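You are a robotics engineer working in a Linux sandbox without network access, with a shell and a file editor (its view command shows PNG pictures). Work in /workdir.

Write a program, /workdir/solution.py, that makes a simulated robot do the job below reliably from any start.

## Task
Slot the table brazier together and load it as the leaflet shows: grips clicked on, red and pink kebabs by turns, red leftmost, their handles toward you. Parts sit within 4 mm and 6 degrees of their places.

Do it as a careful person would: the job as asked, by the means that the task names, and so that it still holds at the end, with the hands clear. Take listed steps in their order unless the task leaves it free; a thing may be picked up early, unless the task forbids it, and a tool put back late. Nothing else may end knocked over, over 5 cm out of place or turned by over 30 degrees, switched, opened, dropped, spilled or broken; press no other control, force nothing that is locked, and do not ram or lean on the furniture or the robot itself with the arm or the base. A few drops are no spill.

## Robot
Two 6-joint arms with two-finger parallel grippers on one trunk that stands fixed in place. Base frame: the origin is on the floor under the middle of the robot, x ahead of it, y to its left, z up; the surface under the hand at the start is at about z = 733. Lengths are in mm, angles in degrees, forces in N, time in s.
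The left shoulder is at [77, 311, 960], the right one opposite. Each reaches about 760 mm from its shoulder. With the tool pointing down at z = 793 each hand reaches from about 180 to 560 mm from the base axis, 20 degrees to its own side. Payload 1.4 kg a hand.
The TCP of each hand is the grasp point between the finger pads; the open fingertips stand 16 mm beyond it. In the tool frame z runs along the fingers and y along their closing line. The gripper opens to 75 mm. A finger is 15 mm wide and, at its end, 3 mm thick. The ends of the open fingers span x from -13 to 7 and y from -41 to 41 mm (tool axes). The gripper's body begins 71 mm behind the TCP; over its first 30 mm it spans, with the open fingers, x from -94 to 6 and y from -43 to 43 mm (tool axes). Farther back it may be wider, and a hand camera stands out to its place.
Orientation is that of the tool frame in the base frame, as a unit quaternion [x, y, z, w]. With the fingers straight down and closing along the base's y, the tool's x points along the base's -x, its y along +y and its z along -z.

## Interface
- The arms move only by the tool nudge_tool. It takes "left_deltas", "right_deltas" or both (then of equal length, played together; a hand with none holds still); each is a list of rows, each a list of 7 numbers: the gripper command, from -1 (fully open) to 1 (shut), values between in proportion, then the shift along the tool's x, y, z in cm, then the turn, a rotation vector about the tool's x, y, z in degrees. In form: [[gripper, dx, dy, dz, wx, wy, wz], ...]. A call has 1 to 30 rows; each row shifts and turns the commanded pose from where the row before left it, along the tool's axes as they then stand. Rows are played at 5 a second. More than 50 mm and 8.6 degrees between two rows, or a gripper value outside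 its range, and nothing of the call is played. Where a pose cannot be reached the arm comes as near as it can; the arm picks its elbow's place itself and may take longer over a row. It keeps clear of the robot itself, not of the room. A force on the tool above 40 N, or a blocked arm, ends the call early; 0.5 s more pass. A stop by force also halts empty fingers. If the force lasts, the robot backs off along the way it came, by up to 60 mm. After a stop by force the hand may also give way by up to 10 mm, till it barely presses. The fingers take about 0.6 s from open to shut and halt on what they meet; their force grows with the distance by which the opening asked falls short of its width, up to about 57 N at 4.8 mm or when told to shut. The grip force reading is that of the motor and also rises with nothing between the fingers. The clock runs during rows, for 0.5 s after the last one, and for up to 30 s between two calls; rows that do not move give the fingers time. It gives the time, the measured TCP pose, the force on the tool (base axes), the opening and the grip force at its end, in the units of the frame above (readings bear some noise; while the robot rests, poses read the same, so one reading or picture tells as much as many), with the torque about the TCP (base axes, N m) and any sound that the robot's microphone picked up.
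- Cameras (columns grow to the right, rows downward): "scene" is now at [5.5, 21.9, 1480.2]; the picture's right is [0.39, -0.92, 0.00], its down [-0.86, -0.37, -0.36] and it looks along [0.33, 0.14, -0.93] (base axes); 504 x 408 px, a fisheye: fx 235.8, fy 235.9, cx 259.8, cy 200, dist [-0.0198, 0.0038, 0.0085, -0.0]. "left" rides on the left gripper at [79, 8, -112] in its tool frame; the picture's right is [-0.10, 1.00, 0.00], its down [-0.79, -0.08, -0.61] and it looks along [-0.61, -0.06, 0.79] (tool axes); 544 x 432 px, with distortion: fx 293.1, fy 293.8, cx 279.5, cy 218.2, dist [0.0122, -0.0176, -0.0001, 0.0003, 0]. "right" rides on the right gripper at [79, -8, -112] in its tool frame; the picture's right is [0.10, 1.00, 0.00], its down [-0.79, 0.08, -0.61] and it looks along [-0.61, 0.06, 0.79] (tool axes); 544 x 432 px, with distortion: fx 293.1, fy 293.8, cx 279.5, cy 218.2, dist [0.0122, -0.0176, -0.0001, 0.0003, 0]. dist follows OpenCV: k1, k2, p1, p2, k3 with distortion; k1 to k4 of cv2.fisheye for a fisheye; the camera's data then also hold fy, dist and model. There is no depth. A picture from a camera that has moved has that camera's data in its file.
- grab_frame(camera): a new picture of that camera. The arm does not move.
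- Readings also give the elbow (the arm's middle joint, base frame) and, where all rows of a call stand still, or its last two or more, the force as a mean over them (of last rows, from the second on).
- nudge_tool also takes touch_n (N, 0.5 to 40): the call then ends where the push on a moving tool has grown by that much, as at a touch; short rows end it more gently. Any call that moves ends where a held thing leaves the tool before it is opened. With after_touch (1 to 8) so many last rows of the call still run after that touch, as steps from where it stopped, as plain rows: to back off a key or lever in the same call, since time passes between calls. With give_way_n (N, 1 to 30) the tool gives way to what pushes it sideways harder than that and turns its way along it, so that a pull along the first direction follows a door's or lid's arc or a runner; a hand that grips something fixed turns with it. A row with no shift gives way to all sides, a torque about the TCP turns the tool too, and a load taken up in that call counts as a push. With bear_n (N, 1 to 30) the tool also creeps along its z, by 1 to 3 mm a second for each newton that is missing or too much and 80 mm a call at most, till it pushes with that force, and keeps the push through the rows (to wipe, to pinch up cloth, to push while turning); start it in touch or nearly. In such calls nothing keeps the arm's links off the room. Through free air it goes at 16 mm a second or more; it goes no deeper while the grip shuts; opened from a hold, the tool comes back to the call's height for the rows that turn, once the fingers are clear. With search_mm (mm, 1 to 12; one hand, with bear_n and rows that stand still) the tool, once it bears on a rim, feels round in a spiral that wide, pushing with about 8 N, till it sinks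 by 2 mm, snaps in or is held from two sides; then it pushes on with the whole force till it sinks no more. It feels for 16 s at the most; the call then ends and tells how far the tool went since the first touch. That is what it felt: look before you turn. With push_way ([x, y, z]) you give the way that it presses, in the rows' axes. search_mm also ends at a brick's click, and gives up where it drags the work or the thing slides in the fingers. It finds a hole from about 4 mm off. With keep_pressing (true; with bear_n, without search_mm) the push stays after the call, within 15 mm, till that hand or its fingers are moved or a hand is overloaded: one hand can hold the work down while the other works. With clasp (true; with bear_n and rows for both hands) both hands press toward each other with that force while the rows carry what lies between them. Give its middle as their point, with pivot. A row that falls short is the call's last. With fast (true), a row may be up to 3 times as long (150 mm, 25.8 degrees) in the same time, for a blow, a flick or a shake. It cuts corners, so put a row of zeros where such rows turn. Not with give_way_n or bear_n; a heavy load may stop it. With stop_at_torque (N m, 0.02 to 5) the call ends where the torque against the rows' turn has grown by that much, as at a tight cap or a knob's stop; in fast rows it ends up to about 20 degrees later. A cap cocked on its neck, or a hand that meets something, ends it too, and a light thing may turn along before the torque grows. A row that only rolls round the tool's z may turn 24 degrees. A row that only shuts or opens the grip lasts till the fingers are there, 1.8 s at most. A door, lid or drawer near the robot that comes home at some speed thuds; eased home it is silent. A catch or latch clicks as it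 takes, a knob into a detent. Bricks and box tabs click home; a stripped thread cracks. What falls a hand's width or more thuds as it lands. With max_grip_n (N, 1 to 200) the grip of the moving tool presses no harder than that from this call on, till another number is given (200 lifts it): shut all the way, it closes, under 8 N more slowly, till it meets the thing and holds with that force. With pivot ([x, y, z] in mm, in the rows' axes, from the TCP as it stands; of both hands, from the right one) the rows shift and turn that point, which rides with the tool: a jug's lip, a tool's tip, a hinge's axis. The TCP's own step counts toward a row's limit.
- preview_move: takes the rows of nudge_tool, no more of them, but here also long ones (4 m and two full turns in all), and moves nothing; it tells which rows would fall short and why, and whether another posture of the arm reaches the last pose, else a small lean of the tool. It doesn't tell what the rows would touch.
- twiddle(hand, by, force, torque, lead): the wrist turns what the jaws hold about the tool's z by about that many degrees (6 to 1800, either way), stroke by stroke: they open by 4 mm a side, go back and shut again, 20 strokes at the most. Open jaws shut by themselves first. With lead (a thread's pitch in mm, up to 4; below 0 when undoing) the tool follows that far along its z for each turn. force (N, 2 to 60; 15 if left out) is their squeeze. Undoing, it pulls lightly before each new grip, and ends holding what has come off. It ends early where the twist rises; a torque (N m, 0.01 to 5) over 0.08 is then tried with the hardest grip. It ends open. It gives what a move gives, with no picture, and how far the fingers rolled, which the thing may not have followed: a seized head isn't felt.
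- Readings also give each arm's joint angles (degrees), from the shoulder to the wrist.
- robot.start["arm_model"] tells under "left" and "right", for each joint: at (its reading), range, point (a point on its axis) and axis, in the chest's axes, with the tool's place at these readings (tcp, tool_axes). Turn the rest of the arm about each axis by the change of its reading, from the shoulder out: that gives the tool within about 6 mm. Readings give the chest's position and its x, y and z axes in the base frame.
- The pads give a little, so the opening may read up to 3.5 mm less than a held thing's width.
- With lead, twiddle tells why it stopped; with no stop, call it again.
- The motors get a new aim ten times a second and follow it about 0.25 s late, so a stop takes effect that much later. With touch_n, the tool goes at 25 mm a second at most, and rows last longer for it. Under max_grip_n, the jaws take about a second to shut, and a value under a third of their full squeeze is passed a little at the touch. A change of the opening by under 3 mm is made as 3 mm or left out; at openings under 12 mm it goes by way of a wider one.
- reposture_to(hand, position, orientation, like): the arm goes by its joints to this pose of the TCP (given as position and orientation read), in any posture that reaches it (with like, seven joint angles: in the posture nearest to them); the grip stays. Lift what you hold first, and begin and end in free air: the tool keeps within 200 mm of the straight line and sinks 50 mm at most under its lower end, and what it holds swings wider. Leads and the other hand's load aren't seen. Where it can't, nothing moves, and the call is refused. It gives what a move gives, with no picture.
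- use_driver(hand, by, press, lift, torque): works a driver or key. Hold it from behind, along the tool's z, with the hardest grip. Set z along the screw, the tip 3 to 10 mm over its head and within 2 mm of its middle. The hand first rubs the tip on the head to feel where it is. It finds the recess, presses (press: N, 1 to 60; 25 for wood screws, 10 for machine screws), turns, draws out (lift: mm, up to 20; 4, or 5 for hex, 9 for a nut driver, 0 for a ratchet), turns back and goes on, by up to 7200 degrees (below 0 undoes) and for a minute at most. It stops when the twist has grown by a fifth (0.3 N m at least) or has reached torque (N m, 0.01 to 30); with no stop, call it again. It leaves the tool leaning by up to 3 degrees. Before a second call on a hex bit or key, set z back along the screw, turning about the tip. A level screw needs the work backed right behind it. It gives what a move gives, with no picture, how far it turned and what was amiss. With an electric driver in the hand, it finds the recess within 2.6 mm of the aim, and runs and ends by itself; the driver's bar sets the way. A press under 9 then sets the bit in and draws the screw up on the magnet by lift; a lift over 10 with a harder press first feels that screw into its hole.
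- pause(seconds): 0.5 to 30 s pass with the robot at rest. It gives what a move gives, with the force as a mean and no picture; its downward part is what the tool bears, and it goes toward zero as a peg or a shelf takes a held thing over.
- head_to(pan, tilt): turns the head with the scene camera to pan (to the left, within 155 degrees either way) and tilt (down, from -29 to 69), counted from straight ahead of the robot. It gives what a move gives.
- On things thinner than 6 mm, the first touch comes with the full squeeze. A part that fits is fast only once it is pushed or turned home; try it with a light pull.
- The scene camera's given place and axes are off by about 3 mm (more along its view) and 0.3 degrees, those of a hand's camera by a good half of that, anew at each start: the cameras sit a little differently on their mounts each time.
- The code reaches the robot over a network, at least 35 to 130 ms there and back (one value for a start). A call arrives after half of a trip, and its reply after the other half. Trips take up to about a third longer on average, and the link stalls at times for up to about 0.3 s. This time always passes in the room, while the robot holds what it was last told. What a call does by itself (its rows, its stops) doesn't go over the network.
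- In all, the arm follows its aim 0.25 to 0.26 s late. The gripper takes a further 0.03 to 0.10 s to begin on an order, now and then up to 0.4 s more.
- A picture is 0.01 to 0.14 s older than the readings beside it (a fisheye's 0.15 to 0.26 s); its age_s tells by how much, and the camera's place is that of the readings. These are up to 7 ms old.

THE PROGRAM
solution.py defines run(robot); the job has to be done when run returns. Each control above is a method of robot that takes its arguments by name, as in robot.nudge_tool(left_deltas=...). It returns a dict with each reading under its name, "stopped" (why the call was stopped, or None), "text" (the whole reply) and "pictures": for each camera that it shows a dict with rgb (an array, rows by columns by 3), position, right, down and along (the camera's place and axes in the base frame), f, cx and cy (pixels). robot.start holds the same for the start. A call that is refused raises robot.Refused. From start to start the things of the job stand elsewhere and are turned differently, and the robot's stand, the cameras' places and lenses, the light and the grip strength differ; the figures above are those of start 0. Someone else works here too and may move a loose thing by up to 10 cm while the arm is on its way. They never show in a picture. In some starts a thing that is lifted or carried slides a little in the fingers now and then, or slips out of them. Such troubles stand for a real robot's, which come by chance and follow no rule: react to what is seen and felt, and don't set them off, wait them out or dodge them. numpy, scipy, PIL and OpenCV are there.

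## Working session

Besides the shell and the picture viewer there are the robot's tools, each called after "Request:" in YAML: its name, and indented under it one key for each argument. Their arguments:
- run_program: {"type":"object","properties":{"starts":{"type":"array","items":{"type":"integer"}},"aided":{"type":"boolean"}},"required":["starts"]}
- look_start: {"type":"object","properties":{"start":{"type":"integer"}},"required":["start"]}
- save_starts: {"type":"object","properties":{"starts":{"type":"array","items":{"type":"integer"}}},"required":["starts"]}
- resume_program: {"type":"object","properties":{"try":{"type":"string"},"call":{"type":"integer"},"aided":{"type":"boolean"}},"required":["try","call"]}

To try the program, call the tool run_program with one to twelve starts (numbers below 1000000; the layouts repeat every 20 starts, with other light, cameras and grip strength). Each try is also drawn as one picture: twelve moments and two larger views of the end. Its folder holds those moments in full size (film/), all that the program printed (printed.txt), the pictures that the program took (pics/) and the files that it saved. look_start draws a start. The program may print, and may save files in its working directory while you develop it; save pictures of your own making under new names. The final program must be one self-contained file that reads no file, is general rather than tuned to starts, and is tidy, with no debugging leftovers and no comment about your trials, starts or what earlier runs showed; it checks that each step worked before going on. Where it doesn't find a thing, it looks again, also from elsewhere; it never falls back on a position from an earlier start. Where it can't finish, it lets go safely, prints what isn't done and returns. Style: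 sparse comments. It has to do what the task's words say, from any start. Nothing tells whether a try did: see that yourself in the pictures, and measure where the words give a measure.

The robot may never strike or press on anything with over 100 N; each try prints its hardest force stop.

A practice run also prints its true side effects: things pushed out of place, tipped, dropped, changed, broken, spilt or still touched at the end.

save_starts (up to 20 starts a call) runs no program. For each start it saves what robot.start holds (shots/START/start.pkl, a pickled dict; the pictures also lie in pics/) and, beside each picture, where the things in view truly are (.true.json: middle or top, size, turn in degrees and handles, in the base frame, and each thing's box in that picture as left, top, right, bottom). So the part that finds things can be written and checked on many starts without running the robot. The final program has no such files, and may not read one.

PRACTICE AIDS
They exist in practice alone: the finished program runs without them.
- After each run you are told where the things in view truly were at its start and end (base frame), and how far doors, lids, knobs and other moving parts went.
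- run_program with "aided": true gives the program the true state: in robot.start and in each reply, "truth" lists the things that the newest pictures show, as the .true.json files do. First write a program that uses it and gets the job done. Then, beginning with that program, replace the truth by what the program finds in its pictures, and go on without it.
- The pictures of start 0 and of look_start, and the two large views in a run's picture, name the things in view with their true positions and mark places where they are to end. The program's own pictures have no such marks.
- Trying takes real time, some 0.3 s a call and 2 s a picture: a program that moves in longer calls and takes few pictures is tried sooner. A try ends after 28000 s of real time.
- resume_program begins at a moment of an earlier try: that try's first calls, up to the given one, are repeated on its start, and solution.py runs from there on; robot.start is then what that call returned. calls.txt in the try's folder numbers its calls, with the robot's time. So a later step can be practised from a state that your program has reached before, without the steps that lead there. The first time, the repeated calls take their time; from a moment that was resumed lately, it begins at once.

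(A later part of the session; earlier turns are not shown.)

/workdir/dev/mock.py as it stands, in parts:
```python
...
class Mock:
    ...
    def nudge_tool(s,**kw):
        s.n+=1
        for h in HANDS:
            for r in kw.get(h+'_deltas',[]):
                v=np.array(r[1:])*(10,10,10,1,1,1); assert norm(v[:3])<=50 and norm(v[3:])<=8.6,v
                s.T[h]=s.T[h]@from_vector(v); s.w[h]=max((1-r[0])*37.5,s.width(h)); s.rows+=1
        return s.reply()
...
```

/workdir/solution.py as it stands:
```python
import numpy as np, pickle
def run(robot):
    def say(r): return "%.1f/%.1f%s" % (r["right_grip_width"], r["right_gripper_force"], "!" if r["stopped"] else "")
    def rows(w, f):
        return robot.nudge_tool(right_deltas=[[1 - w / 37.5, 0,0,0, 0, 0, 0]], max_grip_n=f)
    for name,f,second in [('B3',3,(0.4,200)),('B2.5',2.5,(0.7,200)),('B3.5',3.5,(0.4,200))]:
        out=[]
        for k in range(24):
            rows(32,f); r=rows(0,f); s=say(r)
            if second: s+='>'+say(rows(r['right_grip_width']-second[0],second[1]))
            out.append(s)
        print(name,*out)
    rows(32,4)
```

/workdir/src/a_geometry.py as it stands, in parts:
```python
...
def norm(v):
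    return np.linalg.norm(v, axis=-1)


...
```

Request:
resume_program:
  try: "089_start337"
  call: 566

```text
start 337: the program ran to its end; ended at 1209 s after 217 calls; force stops 0; side effects: mangal minced broken; picture: runs/100_start337/film.png
truly, at the start (base frame, mm): brazier base middle [491.0, 90.0, 747.0], turned -86.0 degrees; brazier end plate middle [586.0, 415.0, 768.0], turned 89.0 degrees; notched side plate middle [390.0, 430.0, 776.0], turned -90.0 degrees; brazier end plate middle [666.0, 442.0, 744.0], turned -91.0 degrees; notched side plate middle [445.0, 430.0, 776.0], turned -90.0 degrees; coal grate middle [283.0, 458.0, 749.0], turned 71.0 degrees; charcoal briquette middle [303.0, 169.0, 749.0], turned 125.0 degrees; charcoal briquette middle [253.0, 55.0, 749.0], turned 5.0 degrees; lamb cube kebab middle [447.0, -130.0, 751.0], turned -90.0 degrees; minced kebab middle [447.0, -224.0, 751.0], turned -90.0 degrees; lamb cube kebab middle [447.0, -177.0, 751.0], turned -90.0 degrees; minced kebab middle [448.0, -365.0, 751.0], turned -90.0 degrees; lamb cube kebab middle [448.0, -318.0, 751.0], turned -90.0 degrees; minced kebab middle [448.0, -271.0, 751.0], turned -90.0 degrees; wooden carrying grip middle [240.0, -21.0, 739.0], turned 140.0 degrees; wooden carrying grip middle [241.0, -164.0, 739.0], turned 149.0 degrees
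truly, at the end (base frame, mm): brazier base middle [479.0, 89.0, 747.0], turned -86.0 degrees; brazier end plate middle [469.0, 211.0, 803.0], turned 4.0 degrees; notched side plate middle [413.0, 84.0, 809.0], turned 94.0 degrees; brazier end plate middle [487.0, -32.0, 804.0], turned -176.0 degrees; notched side plate middle [542.0, 94.0, 809.0], turned 94.0 degrees; coal grate middle [479.0, 90.0, 791.0], turned 94.0 degrees; charcoal briquette middle [473.0, 158.0, 795.0], turned 94.0 degrees; charcoal briquette middle [483.0, 22.0, 795.0], turned -86.0 degrees; lamb cube kebab middle [438.0, 182.0, 839.0], turned -85.0 degrees; minced kebab middle [449.0, -224.0, 751.0], turned -90.0 degrees; lamb cube kebab middle [448.0, 31.0, 839.0], turned -86.0 degrees; minced kebab middle [448.0, -365.0, 751.0], turned -90.0 degrees; lamb cube kebab middle [444.0, 105.0, 839.0], turned -86.0 degrees; minced kebab middle [448.0, -271.0, 751.0], turned -90.0 degrees; wooden carrying grip middle [487.0, -31.0, 863.0], turned 4.0 degrees; wooden carrying grip middle [469.0, 211.0, 863.0], turned -176.0 degrees
B3 22.7/8.9>22.3/6.5 23.4/4.4>23.4/3.2 23.0/4.2>23.0/3.9 23.0/4.7>23.0/3.7 22.0/6.7>22.0/6.4 22.7/3.7>22.7/3.9 23.4/2.3>23.4/3.0 22.3/4.7>22.3/4.6 23.8/1.9>23.8/2.5 25.2/1.9>25.2/2.6 22.0/6.5>22.0/6.3 25.9/2.1>25.6/2.0 23.0/3.3>23.0/3.5 25.6/1.3>25.6/2.2 23.4/3.4>23.4/2.8 25.6/2.3>25.6/2.5 25.2/3.1>25.2/1.7 23.0/4.1>23.0/3.8 23.0/3.8>23.0/3.7 22.3/8.4>22.0/5.3 21.6/7.1>21.6/6.3 23.4/2.9>23.4/2.9 23.0/3.5>23.0/2.5 23.0/3.7>23.0/3.8
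B2.5 21.6/6.7>21.6/6.4 24.8/2.4>24.5/0.0 19.1/2.0>18.4/3.1 19.1/2.7>18.4/3.2 19.1/2.8>18.7/3.2 19.1/2.6>18.7/0.1 14.0/2.1>13.7/2.6 13.7/2.6>13.0/2.4 11.9/4.3>11.9/4.0 13.3/1.9>12.6/2.1 13.0/2.3>12.2/1.3 10.8/11.8>11.2/7.9 13.7/2.6>13.7/2.1 11.5/4.9>11.5/5.6 13.0/2.7>12.2/2.1 13.7/2.0>13.3/2.2 11.9/3.7>11.9/3.9 13.3/2.6>13.0/2.1 13.3/2.7>12.6/2.3 11.5/4.9>11.5/5.1 13.0/2.0>12.2/2.6 10.4/3.9>10.8/9.6 13.3/2.1>13.0/1.8 11.5/4.5>11.5/4.7
B3.5 11.5/5.4>11.5/5.2 10.4/15.4>11.2/8.0 11.5/4.1>11.5/5.1 10.4/15.0>11.2/7.6 11.9/1.9>9.4/60.1 11.5/5.5>11.5/5.0 11.5/5.4>11.5/5.3 13.0/2.5>13.0/2.4 10.4/5.3>11.2/8.1 10.4/12.7>11.2/6.7 11.5/5.6>11.5/5.5 11.9/3.1>11.9/3.6 10.4/5.2>11.2/8.9 11.5/6.2>11.5/6.3 11.5/5.3>11.5/5.8 11.5/5.1>11.5/5.8 13.0/2.3>13.0/2.5 10.4/14.9>11.2/8.4 10.4/12.9>9.4/60.0 11.5/5.5>11.5/5.4 11.9/3.2>11.9/3.3 11.5/4.6>11.5/4.4 11.5/5.1>11.5/4.7 11.5/1.6>11.9/4.9
```

```bash
cd /workdir; cat > dev/probe_close2.py <<'EOF'
import numpy as np, pickle
PLAN=[(19.8,3.5,0.15,3.5),(19.8,3.5,0.15,3.5),(19.8,3.5,0.15,3.5)]
N=30
def run(robot):
    def T(d): 
        d=np.array(d)/10; return np.array([-0.79*d[0]-0.613*d[2],d[1],0.613*d[0]-0.79*d[2]])
    def say(r): return "%.1f/%.0f%s" % (r["right_grip_width"], r["right_gripper_force"], "!" if r["stopped"] else "")
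    def rows(R, f=0):
        return robot.nudge_tool(right_deltas=[[1 - w / 37.5, *T(d), 0, 0, 0] for w,d in R], **({'max_grip_n':f} if f else {}))
    Z=(0,0,0)
    def move(d,w,step=15):
        n=int(np.linalg.norm(d)/step)+1
        return rows([(w,np.array(d)/n)]*n+[(w,Z)],0)
    pos=lambda r: np.array(r['right_position'])
    p0=pos(robot.start)
    for kb,(dy,(first,f,d,f2)) in enumerate(zip((0,-47,-141),PLAN)):
        goal=p0+(0,dy,1.5*kb)
        if kb:
            rows([(42,Z)],200); r=move((0,0,40),42); r=move(goal+(0,0,40)-pos(r),42); r=move(goal+(0,0,8)-pos(r),42); r=move(goal-pos(r),42)
        out=[]
        for k in range(N):
            r=rows([(32,Z)],f)
            if np.linalg.norm(goal-pos(r))>2: move(0.8*(goal-pos(r)),32)
            r=rows([(first,Z)],f); s=say(r); w0=r['right_grip_width']; w=w0-d
            more=[rows([(w,Z)],f2)]
            if k%2==0: more.append(rows([(w,(0,0,8)),(w,(0,0,8)),(w,Z),(w,(0,0,-8)),(w,(0,0,-9.5)),(w,Z),(w,Z),(w,(0,0,1.5))]))
            for i,r in enumerate(more):
                if abs(r['right_grip_width']-w0)>0.5 or r['right_gripper_force']<1.5 or r['stopped']: s+='>~'[i]+say(r)
            out.append(s)
        print(kb,*out,flush=True)
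    rows([(32,Z)],4)
EOF
cp dev/probe_close2.py solution.py
```

```text
(no output)
```

Request:
resume_program:
  try: "089_start337"
  call: 566

```text
start 337: the program ran to its end; ended at 1322 s after 333 calls; force stops 0; side effects: mangal minced broken; picture: runs/101_start337/film.png
truly, at the start (base frame, mm): brazier base middle [491.0, 90.0, 747.0], turned -86.0 degrees; brazier end plate middle [586.0, 415.0, 768.0], turned 89.0 degrees; notched side plate middle [390.0, 430.0, 776.0], turned -90.0 degrees; brazier end plate middle [666.0, 442.0, 744.0], turned -91.0 degrees; notched side plate middle [445.0, 430.0, 776.0], turned -90.0 degrees; coal grate middle [283.0, 458.0, 749.0], turned 71.0 degrees; charcoal briquette middle [303.0, 169.0, 749.0], turned 125.0 degrees; charcoal briquette middle [253.0, 55.0, 749.0], turned 5.0 degrees; lamb cube kebab middle [447.0, -130.0, 751.0], turned -90.0 degrees; minced kebab middle [447.0, -224.0, 751.0], turned -90.0 degrees; lamb cube kebab middle [447.0, -177.0, 751.0], turned -90.0 degrees; minced kebab middle [448.0, -365.0, 751.0], turned -90.0 degrees; lamb cube kebab middle [448.0, -318.0, 751.0], turned -90.0 degrees; minced kebab middle [448.0, -271.0, 751.0], turned -90.0 degrees; wooden carrying grip middle [240.0, -21.0, 739.0], turned 140.0 degrees; wooden carrying grip middle [241.0, -164.0, 739.0], turned 149.0 degrees
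truly, at the end (base frame, mm): brazier base middle [479.0, 89.0, 747.0], turned -86.0 degrees; brazier end plate middle [469.0, 211.0, 803.0], turned 4.0 degrees; notched side plate middle [413.0, 84.0, 809.0], turned 94.0 degrees; brazier end plate middle [487.0, -32.0, 804.0], turned -176.0 degrees; notched side plate middle [542.0, 94.0, 809.0], turned 94.0 degrees; coal grate middle [479.0, 90.0, 791.0], turned 94.0 degrees; charcoal briquette middle [473.0, 158.0, 795.0], turned 94.0 degrees; charcoal briquette middle [483.0, 22.0, 795.0], turned -86.0 degrees; lamb cube kebab middle [438.0, 182.0, 839.0], turned -85.0 degrees; minced kebab middle [434.0, -225.0, 751.0], turned -89.0 degrees; lamb cube kebab middle [448.0, 31.0, 839.0], turned -86.0 degrees; minced kebab middle [434.0, -368.0, 751.0], turned -90.0 degrees; lamb cube kebab middle [444.0, 105.0, 839.0], turned -86.0 degrees; minced kebab middle [439.0, -272.0, 751.0], turned -90.0 degrees; wooden carrying grip middle [487.0, -31.0, 863.0], turned 4.0 degrees; wooden carrying grip middle [469.0, 211.0, 863.0], turned -176.0 degrees
0 22.3/7 23.4/3 22.0/7 23.8/3 22.7/4 23.4/2 23.4/4 24.1/3 23.8/3 22.7/4 22.7/4 22.7/4 22.7/5 22.7/4 24.5/8>22.0/6 22.7/4 22.7/4 22.7/4 22.7/4 26.3/3 22.0/11>20.2/8~22.0/0 19.1/0>19.1/1 20.2/0>20.2/0~20.2/0 20.2/0>20.2/0 19.1/1>19.1/1 20.2/0>20.2/0 19.1/1>19.1/1~19.1/1 20.2/0>20.2/0 19.1/0>19.1/1~19.4/1 19.4/1>19.4/0
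1 24.8/2 22.3/8 24.1/4 22.7/6 23.4/4 24.1/3 22.7/7 24.8/2 22.3/7 23.4/4 23.4/4 24.1/3 22.7/7 24.8/2 23.8/4 22.0/8 23.8/3 22.3/8 23.0/4 23.8/3 23.0/5 23.8/3 23.0/5 23.0/5 23.0/4~22.0/7! 23.0/5 23.0/5 23.0/9>22.3/6 21.6/9 24.1/3
2 22.7/9 23.4/4 22.7/6 23.8/4 23.8/4 23.8/4 22.3/7 23.8/3 22.3/7 23.4/4 23.4/4 24.1/3 23.8/4 23.8/4 22.3/8 23.0/4 23.8/4 23.8/4 22.3/8 23.0/4 23.8/3 22.3/7 23.0/4 23.8/3 23.0/5 23.0/4 23.8/3 23.8/4 22.3/7 23.8/3
```

```bash
cd /workdir; grep -n "shut\b" src/*.py | grep -v '"""' | head -20; cat src/j_job.py
```

```text
src/h_grasps.py:8:    (field, float) for field in ("cost", "give", "run", "push", "lift", "width", "opening", "force", "shut")])
src/h_grasps.py:16:def grasp(pose, held, style, cost, width, opening, give=0.0, run=12.0, push=0.0, lift=40.0, force=200, shut=0.0):
src/h_grasps.py:99:                                   give=max(bite - 5, 0), shut=22.8)])
src/i_handling.py:37:        squeezes = not g.shut or self.reply[hand + "_gripper_force"] > 0.8
src/i_handling.py:82:        width = self.jaws(hand, g.shut, g.force)
from i_handling import *  # DEV


# ---------------------------------------------------------------- job

def stage(kind, spots, rise, entry, play, dip=0, hops=((0, 0),), halt=0, steps=(-3,), safe=4.5, turns=(0, 180),
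          snap=False, on=None, rails=0):
    """One picture of the leaflet. The spots are in the frame of the base, whose x points to the robot's left.
    A part comes in from `rise` above its spot, meets its guides at `entry` and is within them `dip` lower; if it
    catches, it is tried a little aside, by each of the `hops`. It is aimed anew at the height `halt`, with the
    fingertips no lower than `rails` over the table, and goes on down by the heights in `steps`. It may be let go
    below `safe`, from where its weight takes it home, and is left with `play`."""
    return SimpleNamespace(**locals())


def notches(xs):
    return [shift(x, 0, FLOOR + SIDE_RISE + NOTCH + 1) @ turn("z", -90) for x in xs]


AROUND = ((0, 0), (0, 1.5), (0, -1.5), (2, 0), (-2, 0))
ACROSS = [(0, y) for y in (0, 0.7, -0.7, 1.4, -1.4, 0, 2.1, -2.1)]
STAGES = [
    stage("end_plate", [shift(x, 0, FLOOR) @ turn("z", 90) for x in (END_X, -END_X)], 55, 20,
          (0.6, 0.5, 0.6, 1, 0.2, 0.3), 10, AROUND, safe=9),
    stage("side_plate", [shift(0, y, FLOOR + SIDE_RISE) for y in (SIDE_Y, -SIDE_Y)], 96, 65,
          (0.7, 0.7, 0.6, 1, 0.2, 0.3), 10, AROUND, 42, (24, 10, -3), 18),
    stage("grate", [shift(0, 0, FLOOR + LEDGE)], 100, 70, (FREE, FREE, 0.6, 0.2, 0.2, FREE), 10, halt=7),
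    stage("briquette", [shift(x, 0, FLOOR + LEDGE + 18.8) for x in (68, -68)], 90, 12,
          (FREE, FREE, 0.7, 2, 0.5, FREE), halt=2, steps=(), safe=14, rails=FLOOR + LEDGE + 15),
    stage("grip", [shift(x, 0, FLOOR + TAB_TOP - 16) @ turn("z", 90) for x in (END_X, -END_X)], 50, 16,
          (1, 0.5, 1, 1, 1, 1), 5, ACROSS, safe=9.5, snap=True, on="end_plate"),
    stage("red_kebab", notches(NOTCHES[::-2]), 45, 8, (FREE, 1, 0.7, 3, 0.5, 0.7), steps=(-1.5,), turns=(0,)),
    stage("pink_kebab", notches(NOTCHES[-2::-2]), 45, 8, (FREE, 1, 0.7, 3, 0.5, 0.7), steps=(-1.5,), turns=(0,))]
# A skewer that is on edge is let go at a slant, from where it tips flat.
SLANTS = [shift(0, 1.6 * side, 5) @ turn("x", 21 * side) for side in (1, -1)]
PARTS = [stage.kind for stage in STAGES]
PASSING, GIVE_UP = 6.0, 7
SMALL = ("briquette", "grip")
MOVABLE = SMALL + ("grate",)
TROUBLES = (Setback, ArithmeticError, LookupError, ValueError)


def by_air(kind, g):
    """Whether a thing held in this grasp goes straight to the other hand, rather than by way of the table."""
    return "plate" in kind or g.style == "ends"


def reach_cost(belief, bases):
    """How awkward the hardest seats are for each pose of the base, by grasps in which their parts can come."""
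    bases, total = bases @ turn("z", 180 * (heading(bases) < 0)), 0
    for stage, spot in ((STAGES[1], 1), (STAGES[2], 0), (STAGES[5], 0), (STAGES[6], 0)):
        choices, names, best = grasps(stage.kind), belief.named(stage.kind), 8
        plain = choices.cost == 0
        for hand, angle in itertools.product(HANDS, stage.turns):
            usable = np.full(plain.sum(), stage.kind == "side_plate" or not names)
            for name in names:
                picks = grasps_at(hand, stage.kind, belief.pose(name))[plain]
                usable |= np.isfinite(rate(belief, hand, name, belief.pose(name), picks, 0, 4, 3.5))
            tools = (bases @ stage.spots[spot] @ turn("z", angle))[:, None] @ choices.pose[plain][usable]
            costs = awkwardness(belief, hand, tools, shift(z=stage.rise) @ tools, 4) + (hand == "right") * (spot == 1)
            best = np.minimum(best, costs.min(1, initial=8))
        total = total + best ** 3
    return np.cbrt(total)


def floor_room(belief, names, poses, points):
    """For each pose, the least distance of its points from the footprints of the named things."""
    free = np.uint8(relief(belief, names) == 0)
    signed = cv2.distanceTransform(free, cv2.DIST_L2, 5) - cv2.distanceTransform(1 - free, cv2.DIST_L2, 5)
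    return 2 * in_parts(lambda part: sample(signed, cells(carry(part, points))).min(1), poses)


def rim_room(belief, names, bases):
    """Room between the named things and the rim of the base, for each of its poses."""
    ring = np.array(rounded(150, 102.5, 10))
    rim = np.vstack([np.linspace(a, b, int(norm(a - b) / 14) + 1, False) for a, b in zip(ring, np.roll(ring, 1, 0))])
    return floor_room(belief, names, bases, np.c_[rim, np.zeros(len(rim))])


def plan_slide(belief, leeway):
    """Poses that slide the base past its neighbours till it lies across, with all its seats in reach.
    Parts that are easily moved may be in the way, at a price."""
    start, loose = belief.pose("base"), belief.named(*MOVABLE)
    askew = abs(wrap(heading(start) - 90, 180))
    if askew < 15.5 and reach_cost(belief, start[None])[0] < 2.8 + leeway:
        return []
    axes = span(120, 8), span(128, 8), span(110 if askew > 40 else 20 + 5 * round(askew / 5), 5)
    dx, dy, angle = grid(*axes)
    poses = shift(dx, dy) @ start @ turn("z", angle)
    room = rim_room(belief, set(belief.things) - {"base", *loose}, poses)
    crowding = np.minimum(np.exp((14 - room) / 5), 1e4)
    spacing = np.array([rim_room(belief, [name], poses) for name in loose]).reshape(-1, len(poses))
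    large = np.array([name == "grate" for name in loose])
    hindrance = crowding + (5 + 5 * large) @ ramp(spacing, 18, 8)
    index = np.arange(len(poses)).reshape([len(axis) for axis in axes])
    edges = []
    for step in list(itertools.product((-1, 0, 1), repeat=3))[14:]:
        a, b = (index[tuple(slice(max(s * k, 0), n + min(s * k, 0)) for k, n in zip(step, index.shape))].ravel()
                for s in (1, -1))
        edges.append((norm(np.array(step) * (8, 8, 12)) * (1 + (hindrance[a] + hindrance[b]) / 4), a, b))
    weight, a, b = np.concatenate(edges, 1)
    graph = coo_matrix((weight, (a.astype(int), b.astype(int))), (len(poses),) * 2)
    cost, before = dijkstra(graph, False, len(poses) // 2, return_predecessors=True)
    askew = np.abs(wrap(heading(poses) - 90, 180))
    hemmed = (120 + 200 * large) @ ramp(spacing + 12 * large[:, None], 32, 20)
    cost += np.where(askew < 14, 60 * crowding + hemmed + 2 * askew, np.inf)
    cost += 5 * np.maximum(np.abs(poses[:, 0, 3] - 485) - 20, 0)
    goals = np.r_[np.argsort(cost)[:400], np.argsort(cost + 1e4 * (poses[:, 0, 3] > 495))[:400]]
    route = [goals[np.argmin(cost[goals] + 20 * np.maximum(reach_cost(belief, poses[goals]), 2) ** 3)]]
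    while before[route[-1]] >= 0:
        route.append(before[route[-1]])
    note("slide", poses[route[0]][:2, 3], heading(poses[route[0]]), room[route[::-1]].round(), reach_cost(belief, poses[route[:1]]))  # DEV
    return list(poses[route[-2::-1]])


def blockers(belief, route):
    """The parts that the base would brush on its route, or hem in at the end."""
    rooms = {name: rim_room(belief, [name], np.array(route)) for name in belief.named(*MOVABLE) * bool(route)}
    return [name for name, room in rooms.items() if room.min() < 8 or room[-1] < 20 * (name != "grate")]


def cheapest(choices, costs, name):
    """The hand and grasp with the least cost, given a row of costs for each hand."""
    costs = np.add(costs, choices.cost)
    if not np.isfinite(costs.min()):
        raise Setback(f"no hold on {name}")
    k, best = np.unravel_index(costs.argmin(), costs.shape)
    return HANDS[k], choices[best]


class Job(Handler):
    """Works through the leaflet."""

    def __init__(self, robot):
        super().__init__(robot)
        self.setbacks, self.slides, self.route, self.relayed, self.centred = 0, 0, [], [], False

    def slide_base(self, route):
        """Pinches the rim of the base and slides it along the first part of the route."""
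        B, choices, route = self.belief, grasps("base"), route[:9]
        costs = np.array([[rate(B, hand, "base", T, choices) for T in [B.pose("base")] + route]
                          for hand in HANDS]).max(1)
        move = to_vector(inv(B.pose("base")) @ route[-1])
        push = unit(np.r_[move[:2], 130 * move[5] * DEG])
        costs += np.abs(130 * push[2] - choices.pose[:, 0, 3] * push[1] + choices.pose[:, 1, 3] * push[0]) / 50
        if not np.isfinite(costs.min()) and len(route) > 1:
            return self.slide_base(route[:len(route) // 2])
        hand, g = cheapest(choices, costs, "base")
        self.seize(hand, "base", g)
        local = inv(B.pose("base")) @ B.pose(hand)
        try:
            for T in route:
                if self.glide(hand, T @ local, 45):
                    raise Setback("the base is stuck")
            self.settle(hand, T @ local, 1.5, 5)
            note("slid", to_vector(inv(T) @ B.pose("base")), self.trim[hand])  # DEV
        finally:
            self.let_go(hand, "base")
            T = B.pose("base")
            B.put("base", "base", shift(*T[:2, 3], TABLE) @ turn("z", heading(T)), [5, 5, 0.4, 0.1, 0.1, 2.5])
        self.glide(hand, shift(z=60) @ B.pose(hand))
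        self.confirm("base", hand, "scene")

    def places(self, stage):
        """The ways in which a part may sit in the first free spot of a stage."""
        facing = turn("z", 0 if heading(self.belief.pose("base")) > 0 else 180)
        taken = {place.spot: name for name, place in self.placed.items()}
        slants = SLANTS if stage.kind in map(KINDS.get, self.belief.on_edge - set(self.placed)) else [np.eye(4)]
        for k, spot in enumerate(stage.spots):
            if (stage.kind, k) not in taken:
                on = taken.get((stage.on, k), "base")
                pose = (facing if on == "base" else inv(self.placed[on].pose) @ facing) @ spot
                return [SimpleNamespace(stage=stage, on=on, pose=pose @ turn("z", angle), spot=(stage.kind, k),
                                        slant=slant) for angle in stage.turns for slant in slants]
        return []

    def strays(self):
        """The parts that lie loose on or in the brazier."""
        B = self.belief
        loose = [name for name in B.named(*PARTS) if name not in self.placed and B.things[name].parent not in HANDS]
        points = {name: carry(B.relative(name, "base")[0], B.shape(name).skin) for name in loose}
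        return [name for name in loose if (np.abs(points[name][:, :2]) < (140, 92)).all(1).any()]

    def is_free(self, place):
        path = shift(z=np.arange(0, place.stage.rise, 5)) @ self.belief.pose(place.on) @ place.pose
        return distance_to(self.belief, self.strays(), carry(path, SHAPES[place.stage.kind].skin), 5).min() > 4

    def seat_costs(self, hand, name, places, choices, **limits):
        B, costs = self.belief, np.full((len(places), len(choices)), np.inf)
        usable = np.isin(choices.style, ("flat", "edge"))
        held = choices[usable]
        held.pose = held.held
        for row, place in zip(costs, places * int(usable.any())):
            T = shift(z=9 * bool(place.stage.rails)) @ B.pose(place.on) @ place.pose @ place.slant
            row[usable] = rate(B, hand, name, T, held, place.stage.rise, **limits)
            if len(place.stage.hops) > 1:
                # Pushed by a hand that leans much, a part locks in its guides.
                row[usable] += (tilt(T @ held.pose) / 39) ** 10
        return costs

    def onward_costs(self, name, places):
        """For each hand and grasp: the cost of seating the thing, and of doing so or else passing it on."""
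        choices, onward = grasps(KINDS[name]), {}
        direct = {hand: self.seat_costs(hand, name, places, choices).min(0) for hand in HANDS}
        for hand in HANDS:
            theirs, costs = direct[OTHER[hand]], direct[hand].copy()
            theirs = np.where(theirs <= np.sort(theirs)[5], theirs, np.inf)
            for k in np.flatnonzero((choices.style == "flat") & (costs > 2 * PASSING)):
                g = choices[k]
                taken = taking_costs(hand, g, inv(g.held), choices, theirs) if by_air(KINDS[name], g) else theirs
                costs[k] = min(costs[k], 2 * PASSING + min(taken.min(), theirs.min() + 15))
            onward[hand] = costs + choices.cost
        return direct, onward

    def pick_costs(self, hand, name, T):
        """The grasps on a thing at T, and their costs. After setbacks, tighter ones count and chance has a say."""
        choices = grasps_at(hand, self.belief.things[name].kind, T)
        gaps = [gap(pose, choices.pose) for side, thing, pose in self.missed if (side, thing) == (hand, name)]
        misses = sum((far < 10) & (angle < 12) for far, angle in gaps)
        chance = self.rng.uniform(0, 0.7 * self.setbacks, len(choices)) + 3 * misses ** 2
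        rimmed = set(self.belief.named("tray", "base", "grate")) - {name}
        chance[straddles(self.belief, rimmed, T @ choices.pose, choices.opening)] = np.inf
        margin = max(2.5 - 0.7 * self.setbacks, 0.3)
        return choices, rate(self.belief, hand, name, T, choices, 0, margin, 2 * margin - 3) + choices.cost + chance

    def choose(self, names, places):
        """The hand, thing and grasp that begin the easiest way to one of the places."""
        B, options, kind = self.belief, [], places[0].stage.kind
        direct, onward = self.onward_costs(names[0], places)
        for name, hand in itertools.product(names, HANDS):
            choices, first = self.pick_costs(hand, name, B.pose(name))
            first += burden(B, name, names)
            options += [(cost + seat, True, hand, name, g) for cost, seat, g in zip(first, direct[hand], choices)]
            options += [(cost + PASSING * (1 if by_air(kind, g) else 4), not by_air(kind, g), hand, name, g)
                        for cost, g in zip(first, choices)]
        best, choice = np.inf, None
        for cost, final, hand, name, g in sorted(options, key=lambda option: option[0]):
            if not final and cost + onward[OTHER[hand]].min() < best:
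                cost += taking_costs(hand, g, inv(g.held), grasps(kind), onward[OTHER[hand]]).min()
            elif not final:
                continue
            if cost < best:
                best, choice = cost, (hand, name, g)
        if choice is None:
            raise Setback(f"no way to take a {kind} to its place")
        note("choose", choice[:2], choice[2].style, to_vector(choice[2].pose), round(best, 1))  # DEV
        return choice

    def actual_grasp(self, hand, name):
        grasp = np.array([self.grasp[hand]], GRASP).view(np.recarray)
< truncated lines 256-265 >
...)[0]
        rest = (np.eye(4) if g.style == "flat" else self.origin[name]) @ g.held @ turn("y", slant) @ inv(g.held)
        rest = shift(*-carry(rest, [shape.middle])[0]) @ rest
        low, high = B.fence + (230, -250)
        x, y, angle = self.rng.uniform((B.front, low, 0), (560, high, 360), (20000, 3)).T
        poses = grounded(shape, shift(x, y) @ turn("z", angle) @ rest)
        skin = shape.skin[::len(shape.skin) // 60 + 1]
        room = floor_room(B, set(B.things) - {name}, poses, skin)
        poses, room = poses[room > 12], room[room > 12]
        points = carry(poses, skin)
        free = ((points[..., :2] > (B.front + 12, low)) & (points[..., 1:2] < high)).all((1, 2))
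        for T in self.route:
            swept = inside(SHAPES["base"], carry(inv(T), points[free] * (1, 1, 0) + (TABLE + 6) * UP)).min(1)
            free[free] = swept > (28 if KINDS[name] in SMALL else 14)
        poses, room = poses[free], room[free]
        costs = awkwardness(B, hand, poses @ g.held, shift(z=60) @ poses @ g.held)
        costs += (KINDS[name] in SMALL) * np.maximum(32 - room, 0) / 5
        poses, costs = poses[np.isfinite(costs)][:1200], costs[np.isfinite(costs)][:1200]
        if not len(poses):
            return []
        costs += worth(poses) + np.abs(poses[:, 1, 3]) / 150 + self.rng.uniform(0, 1, len(costs))
        roomy = (T for T in poses[np.argsort(costs)[:250]]
                 if clearance(B, hand, T @ g.held, g.opening, (name, OTHER[hand]), {}, sink=20) > 9)
        return list(itertools.islice(roomy, 30))

    def relay(self, hand, name, places):
        """Sets the thing down where either hand can take it anew and reach its place."""
        B, shape = self.belief, self.belief.shape(name)
        direct, onward = self.onward_costs(name, places)
        for h, (k, g) in itertools.product(HANDS, enumerate(grasps(KINDS[name]))):
            if by_air(KINDS[name], g):
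                direct[h][k] = PASSING + taking_costs(h, g, inv(g.held), grasps(KINDS[name]), onward[OTHER[h]]).min()
            direct[h][k] = min(direct[h][k], 40)

        def worth(poses):
            rests, best = np.array([settled(shape, T) for T in poses]), 99
            for h in HANDS:
                choices = grasps_at(h, KINDS[name], rests[0])
                usable = np.isfinite(choices.cost)
                tools = rests[:, None] @ choices.pose[usable]
                costs = awkwardness(B, h, tools, shift(z=50) @ tools) + (choices.cost + direct[h])[usable]
                best = np.minimum(best, costs.min(1))
            return best

        spots = self.free_spots(hand, name, worth)
        costs = [min((self.pick_costs(h, name, settled(shape, T))[1] + direct[h]).min() for h in HANDS) for T in spots]
        if not np.isfinite(costs).any():
            raise Setback(f"no spot to leave {name} for another grasp")
        note("relay", to_vector(spots[np.argmin(costs)]), np.round(costs[:8], 1), min(costs))  # DEV
        self.lower(hand, name, spots[np.argmin(costs + np.arange(len(costs)) / 20)])

    def carry_on(self, hand, name, due):
        """Seats the held thing or, if this grasp can't or its place is not ready for it, passes it on."""
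        kind = KINDS[name]
        places = self.places(next(stage for stage in STAGES if stage.kind == kind))
        costs = self.seat_costs(hand, name, places, self.actual_grasp(hand, name), least=0, tightest=-3)[:, 0]
        note("put", name, hand, places[0].spot, costs.round(1))  # DEV
        ready = kind == due.kind and self.is_free(places[0])
        if ready and costs.min() > 1.5 * PASSING and by_air(kind, self.grasp[hand]):
            meeting = self.meeting(hand, name, grasps(kind), self.onward_costs(name, places)[1][OTHER[hand]])
            if meeting:
                return self.hand_over(hand, name, *meeting)
            self.setbacks += 1
        if ready and np.isfinite(costs.min()):
            return self.put(hand, name, places[costs.argmin()])
        self.relayed.append(name)
        self.setbacks += self.relayed.count(name) > 3
        if "plate" in kind:
            return self.lower(hand, name, self.origin[name])
        return self.relay(hand, name, places)

    def clear_away(self, name):
        """Picks up a thing that is in the way."""
        if KINDS[name] == "grip" and name not in self.inspected:
            self.inspect(name)
        T = self.belief.pose(name)
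        options = [(cost, hand, g) for hand in HANDS for g, cost in zip(*self.pick_costs(hand, name, T))]
        cost, hand, g = min(options, key=lambda option: option[0])
        if not np.isfinite(cost):
            raise Setback(f"no way to move {name} aside")
        self.pick(hand, name, g)

    def at_hand(self, kind):
        """The parts of a kind that are still to be placed and whose poses are known well."""
        return [name for name in self.belief.named(kind) if name not in self.placed
                and (kind != "end_plate" or name in self.inspected)]

    def fetch(self, places):
        """Picks up a part for the places; what lies loose in the brazier comes first."""
        kind = places[0].stage.kind
        for name in self.strays():
            if KINDS[name] != kind:
                return self.clear_away(name)
        if not self.at_hand(kind):
            for name in set(self.belief.named(kind)) - set(self.placed):
                self.forget(name)
            self.search(kind)
        if not self.at_hand(kind):
            raise Setback(f"no {kind} found")
        for name in sorted(set(self.at_hand(kind)) - self.inspected) * (kind == "grip"):
            self.inspect(name)
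        names = self.at_hand(kind)
        urgent = [name for name in names if name in self.strays() or name in self.belief.on_edge]
        self.pick(*self.choose(urgent or names, places))

    def straighten(self, name):
        """Takes hold of a part that lies a little to one side on its seat, lightly if a skewer, and shifts it."""
        B, place, choices = self.belief, self.placed[name], grasps(KINDS[name])
        choices.force[choices.force < 200] = 4
        hand, g = cheapest(choices, [rate(B, hand, name, B.pose(name), choices) for hand in HANDS], name)
        self.seize(hand, name, g)
        try:
            self.slide_along(hand, name, place, 0.8)
        finally:
            self.let_go(hand, name, "base")
            B.loosen(name, [1.5] * 6)
            B.constrain(name, place.on, place.pose, place.stage.play)
        self.glide(hand, shift(z=45) @ B.pose(hand))
        self.confirm(name, hand, "scene")
        note("straightened", self.misfit(name, place))  # DEV

    def centre_grate(self):
        """Looks closely at the grate, whose rails will guide the briquettes, and shifts it if it is off."""
        B, shots, self.centred = self.belief, [], True
        B.loosen("grate", [2, 2, 0, 0, 0, 1])
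        for _ in range(2):
            self.glance(carry(B.pose("grate"), B.shape("grate").corners), shots, (230, 330))
        note("grate at", self.misfit("grate", self.placed["grate"]), B.spread("grate", "base"))  # DEV
        if norm(self.misfit("grate", self.placed["grate"])[:2] / (2, 1.3)) > 1:
            self.straighten("grate")

    def sits(self, name, overhang=0):
        if name not in self.placed or name not in self.belief.things or name in self.belief.on_edge:
            return False
        misfit = np.maximum(np.abs(self.misfit(name, self.placed[name])) - lengthwise(name, overhang), 0)
        return norm(misfit[:3]) < 3.2 and norm(misfit[3:]) < 5

    def reconsider(self, name):
        """Settles by pictures from two sides whether a part is off its place or only seemed to be."""
        B, place, shots = self.belief, self.placed[name], []
        B.loosen(name, [2] * 6, shift(*centre(B, name)))
        B.loosen(name, lengthwise(name, 4))
        for _ in range(2):
            self.glance(carry(B.pose(name), B.shape(name).corners), shots, (230, 330))
        seated = copy.deepcopy(B)
        seated.on_edge.discard(name)
        seated.put(name, KINDS[name], B.relative(place.on, "base")[0] @ place.pose, [0.6] * 6, "base")
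        seated.loosen(name, lengthwise(name, 5))
        trials = [(recall(seated, shots, name) + 0.04, seated), (max(recall(B, shots, name), 0.6), B)]
        note("reconsider", name, [round(t[0], 2) for t in trials], self.misfit(name, place))  # DEV
        adopt_best(B, trials)

    def reopen(self):
        """Counts the parts that do not sit in their places as not placed."""
        for name in list(self.placed):
            if name in self.belief.things and not self.sits(name):
                self.reconsider(name)
            if not self.sits(name, 18):
                print(f"{name} does not sit right")
                del self.placed[name]
        self.centred &= "grate" in self.placed

    def check(self):
        """Looks the finished brazier over from two sides, and from more till all the skewers have been measured."""
        B, shots, names = self.belief, [], self.belief.named("grip", "red_kebab", "pink_kebab")
        for name in self.placed:
            B.loosen(name, [0.7] * 6, shift(*centre(B, name)))
            B.loosen(name, lengthwise(name, 5))
        for k in range(5):
            unsure = [name for name in names if k < 2 or B.spread(name, "base")[0] > 1]
            points = [carry(B.pose(name), B.shape(name).corners) for name in unsure]
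            if unsure and self.glance(np.vstack(points), shots, (280, 380)):
                for name in unsure:
                    found = track(B, self.view, name, self.slack(name))
                    note("check", name, round(found.seen), round(found.quality, 2), self.misfit(name, self.placed[name]), B.spread(name, "base")[:1])  # DEV
                    if found.seen > 15 and found.quality < 0.4:
                        raise Lost(name)
        self.reopen()

    def step(self):
        """Makes the next move. Returns whether the job is done."""
        B = self.belief
        if "base" not in B.things or not self.calibrated:
            self.search(*COUNTS)
            return False
        self.reopen()
        holding = [(hand, name) for hand in HANDS for name in B.held(hand)]
        if not holding:
            self.route = [] if self.placed else plan_slide(B, 1.0 * self.slides)
        due, astray = next(filter(self.places, STAGES), None), [name for name in self.placed if not self.sits(name)]
        if holding:
            self.carry_on(*holding[0], due)
        elif blockers(B, self.route):
            self.clear_away(blockers(B, self.route)[0])
        elif self.route:
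            self.slides += 1
            self.slide_base(self.route)
        elif "grate" in self.placed and not self.centred:
            self.centre_grate()
        elif astray:
            self.straighten(astray[0])
        elif due:
            self.fetch(self.places(due))
        else:
            self.check()
            return all(map(self.sits, self.placed)) and not any(map(self.places, STAGES))
        return False

    def back_off(self):
        """Ends all pressing and lifts low hands clear."""
        B = self.belief
        for hand in HANDS:
            self.trim[hand] = np.zeros(6)
            if B.pressing[hand]:
                self.bear(hand, 0.0)
            if not B.held(hand) and not self.asked[hand]:
                self.jaws(hand, B.opening[hand] + 16)
            if B.pose(hand)[2, 3] < TALLEST or clearance(B, hand, B.pose(hand), ignore=[OTHER[hand]]) < 10:
                rising = shift(z=[50, 35, 20, 0]) @ B.pose(hand)
                self.glide(hand, rising[np.argmax(B.solve(hand, rising)[1] > 0)], 50)

    def recover(self, setback):
        """Looks at everything anew, and more closely at a thing that fell or was lost from sight."""
        B, name, shots = self.belief, getattr(setback, "name", None), []
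        self.back_off()
        dropped = sorted(set(self.fallen) - set(self.placed))
        self.search()
        for other in dropped:
            self.find_fallen(other)
        if name not in B.things:
            return
        if KINDS[name] == "grip":
            self.inspected.discard(name)
        parent = B.things[name].parent
        if parent in HANDS:
            self.find_in_hand(name, self.picture(parent))
            return self.confirm(name, "scene", parent)
        for _ in range(2):
            if self.glance(carry(B.pose(name), B.shape(name).corners), shots, (250, 350)):
                found = track(B, self.view, name, ([10, 10, 6, 6, 6, 8], shift(*centre(B, name))))
                if shows(found) and found.quality > 0.65:
                    return
        if name != "base":
            self.give_up_on(name)
            self.find_fallen(name)
        elif not self.placed:
            self.forget(name)

    def set_down(self, hand, name):
        """Leaves the held thing on a free spot, or else on whatever lies right below it."""
        B, spots = self.belief, self.free_spots(hand, name)[:3]
        spots.insert(0 if "plate" in name else 3, self.origin[name])
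        for T in spots:
            with contextlib.suppress(*TROUBLES):
                if B.held(hand):
                    self.lower(hand, name, T)
        if B.held(hand):
            drops = shift(z=-np.arange(0, 400, 2.0))
            points = carry(drops @ B.pose(name), B.shape(name).skin)
            room = np.minimum(distance_to(B, set(B.things) - {name}, points, 5), points[..., 2] - TABLE).min(1)
            self.glide(hand, drops[np.argmax(room < 1)] @ B.pose(hand), 40, contact=True)
            self.let_go(hand, name)
            self.glide(hand, shift(z=60) @ B.pose(hand))

    def retire(self):
        """Sets down whatever is still held and takes the hands away."""
        for hand in HANDS:
            with contextlib.suppress(*TROUBLES):
                self.back_off()
            for name in self.belief.held(hand):
                with contextlib.suppress(*TROUBLES):
                    self.set_down(hand, name)
            with contextlib.suppress(*TROUBLES):
                self.park(hand)

    def work(self):
        setback, furthest, moves = None, 0, 0
        while self.setbacks <= GIVE_UP and moves < 45:
            try:
                if setback:
                    self.recover(setback)
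                setback = None
                if self.step():
                    break
            except TROUBLES as trouble:
                note(__import__("traceback").format_exc())  # DEV
                print(f"setback: {trouble}")
                setback, self.setbacks = trouble, self.setbacks + 1
            moves += 1
            if len(self.placed) > furthest:
                furthest, self.setbacks, moves = len(self.placed), 0, 0
        self.retire()
        left = [name for name, kind in KINDS.items() if kind in PARTS and not self.sits(name)]
        print("not done: " + ", ".join(left) if left else "the brazier is assembled and loaded")


def run(robot):
    Job(robot).work()
```

View /workdir/runs/089_start338/film.png

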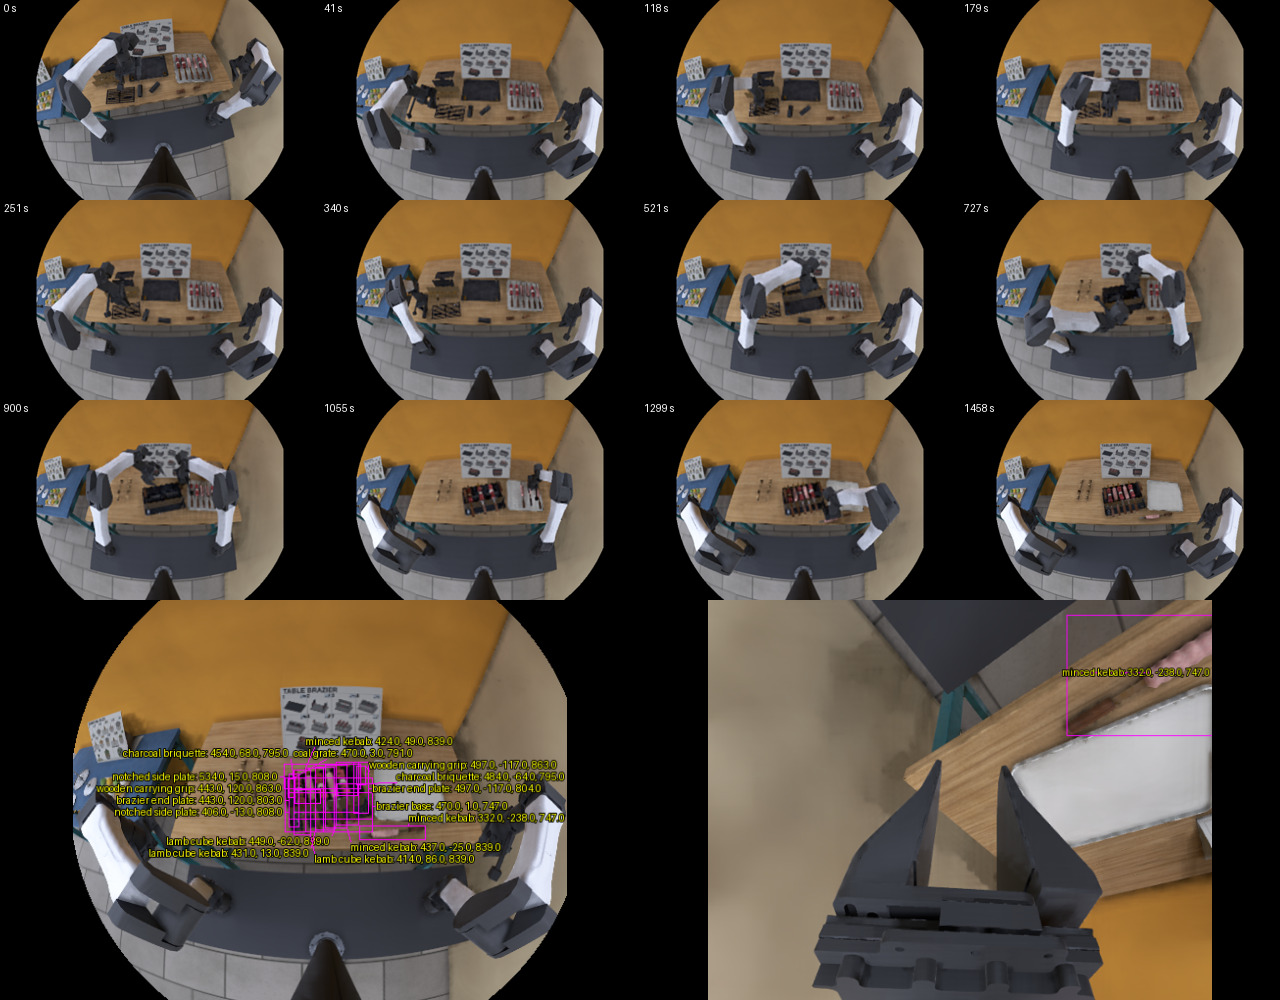

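```bash
cd /workdir; sed -n 252,268p src/j_job.py; python3 - <<'EOF'
import glob,cv2,numpy as np
run='runs/089_start338'
pics=sorted(glob.glob(run+'/pics/*.png'))
sel=pics[-64:-28]
ims=[]
for p in sel:
    im=cv2.resize(cv2.imread(p),(272,216)); cv2.putText(im,p.split('/')[-1],(3,14),0,0.5,(0,255,255),1); ims.append(im)
while len(ims)%6: ims.append(ims[0]*0)
cv2.imwrite('v/o.png',np.vstack([np.hstack(ims[i:i+6]) for i in range(0,len(ims),6)]))
EOF
```

```text
        return grasp

    def free_spots(self, hand, name, worth=lambda poses: 0):
        """Poses on free parts of the table in which the hand can leave the thing, the best first.
        A thing that has swung round in the fingers may have to be left at a slant."""
        return next(filter(None, (self.spots_at(hand, name, slant, worth) for slant in (0, 18, -18, 36, -36))), [])

    def spots_at(self, hand, name, slant, worth):
        B, shape, g = self.belief, self.belief.shape(name), self.actual_grasp(hand, name)[0]
        rest = (np.eye(4) if g.style == "flat" else self.origin[name]) @ g.held @ turn("y", slant) @ inv(g.held)
        rest = shift(*-carry(rest, [shape.middle])[0]) @ rest
        low, high = B.fence + (230, -250)
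        x, y, angle = self.rng.uniform((B.front, low, 0), (560, high, 360), (20000, 3)).T
        poses = grounded(shape, shift(x, y) @ turn("z", angle) @ rest)
        skin = shape.skin[::len(shape.skin) // 60 + 1]
        room = floor_room(B, set(B.things) - {name}, poses, skin)
        poses, room = poses[room > 12], room[room > 12]
```

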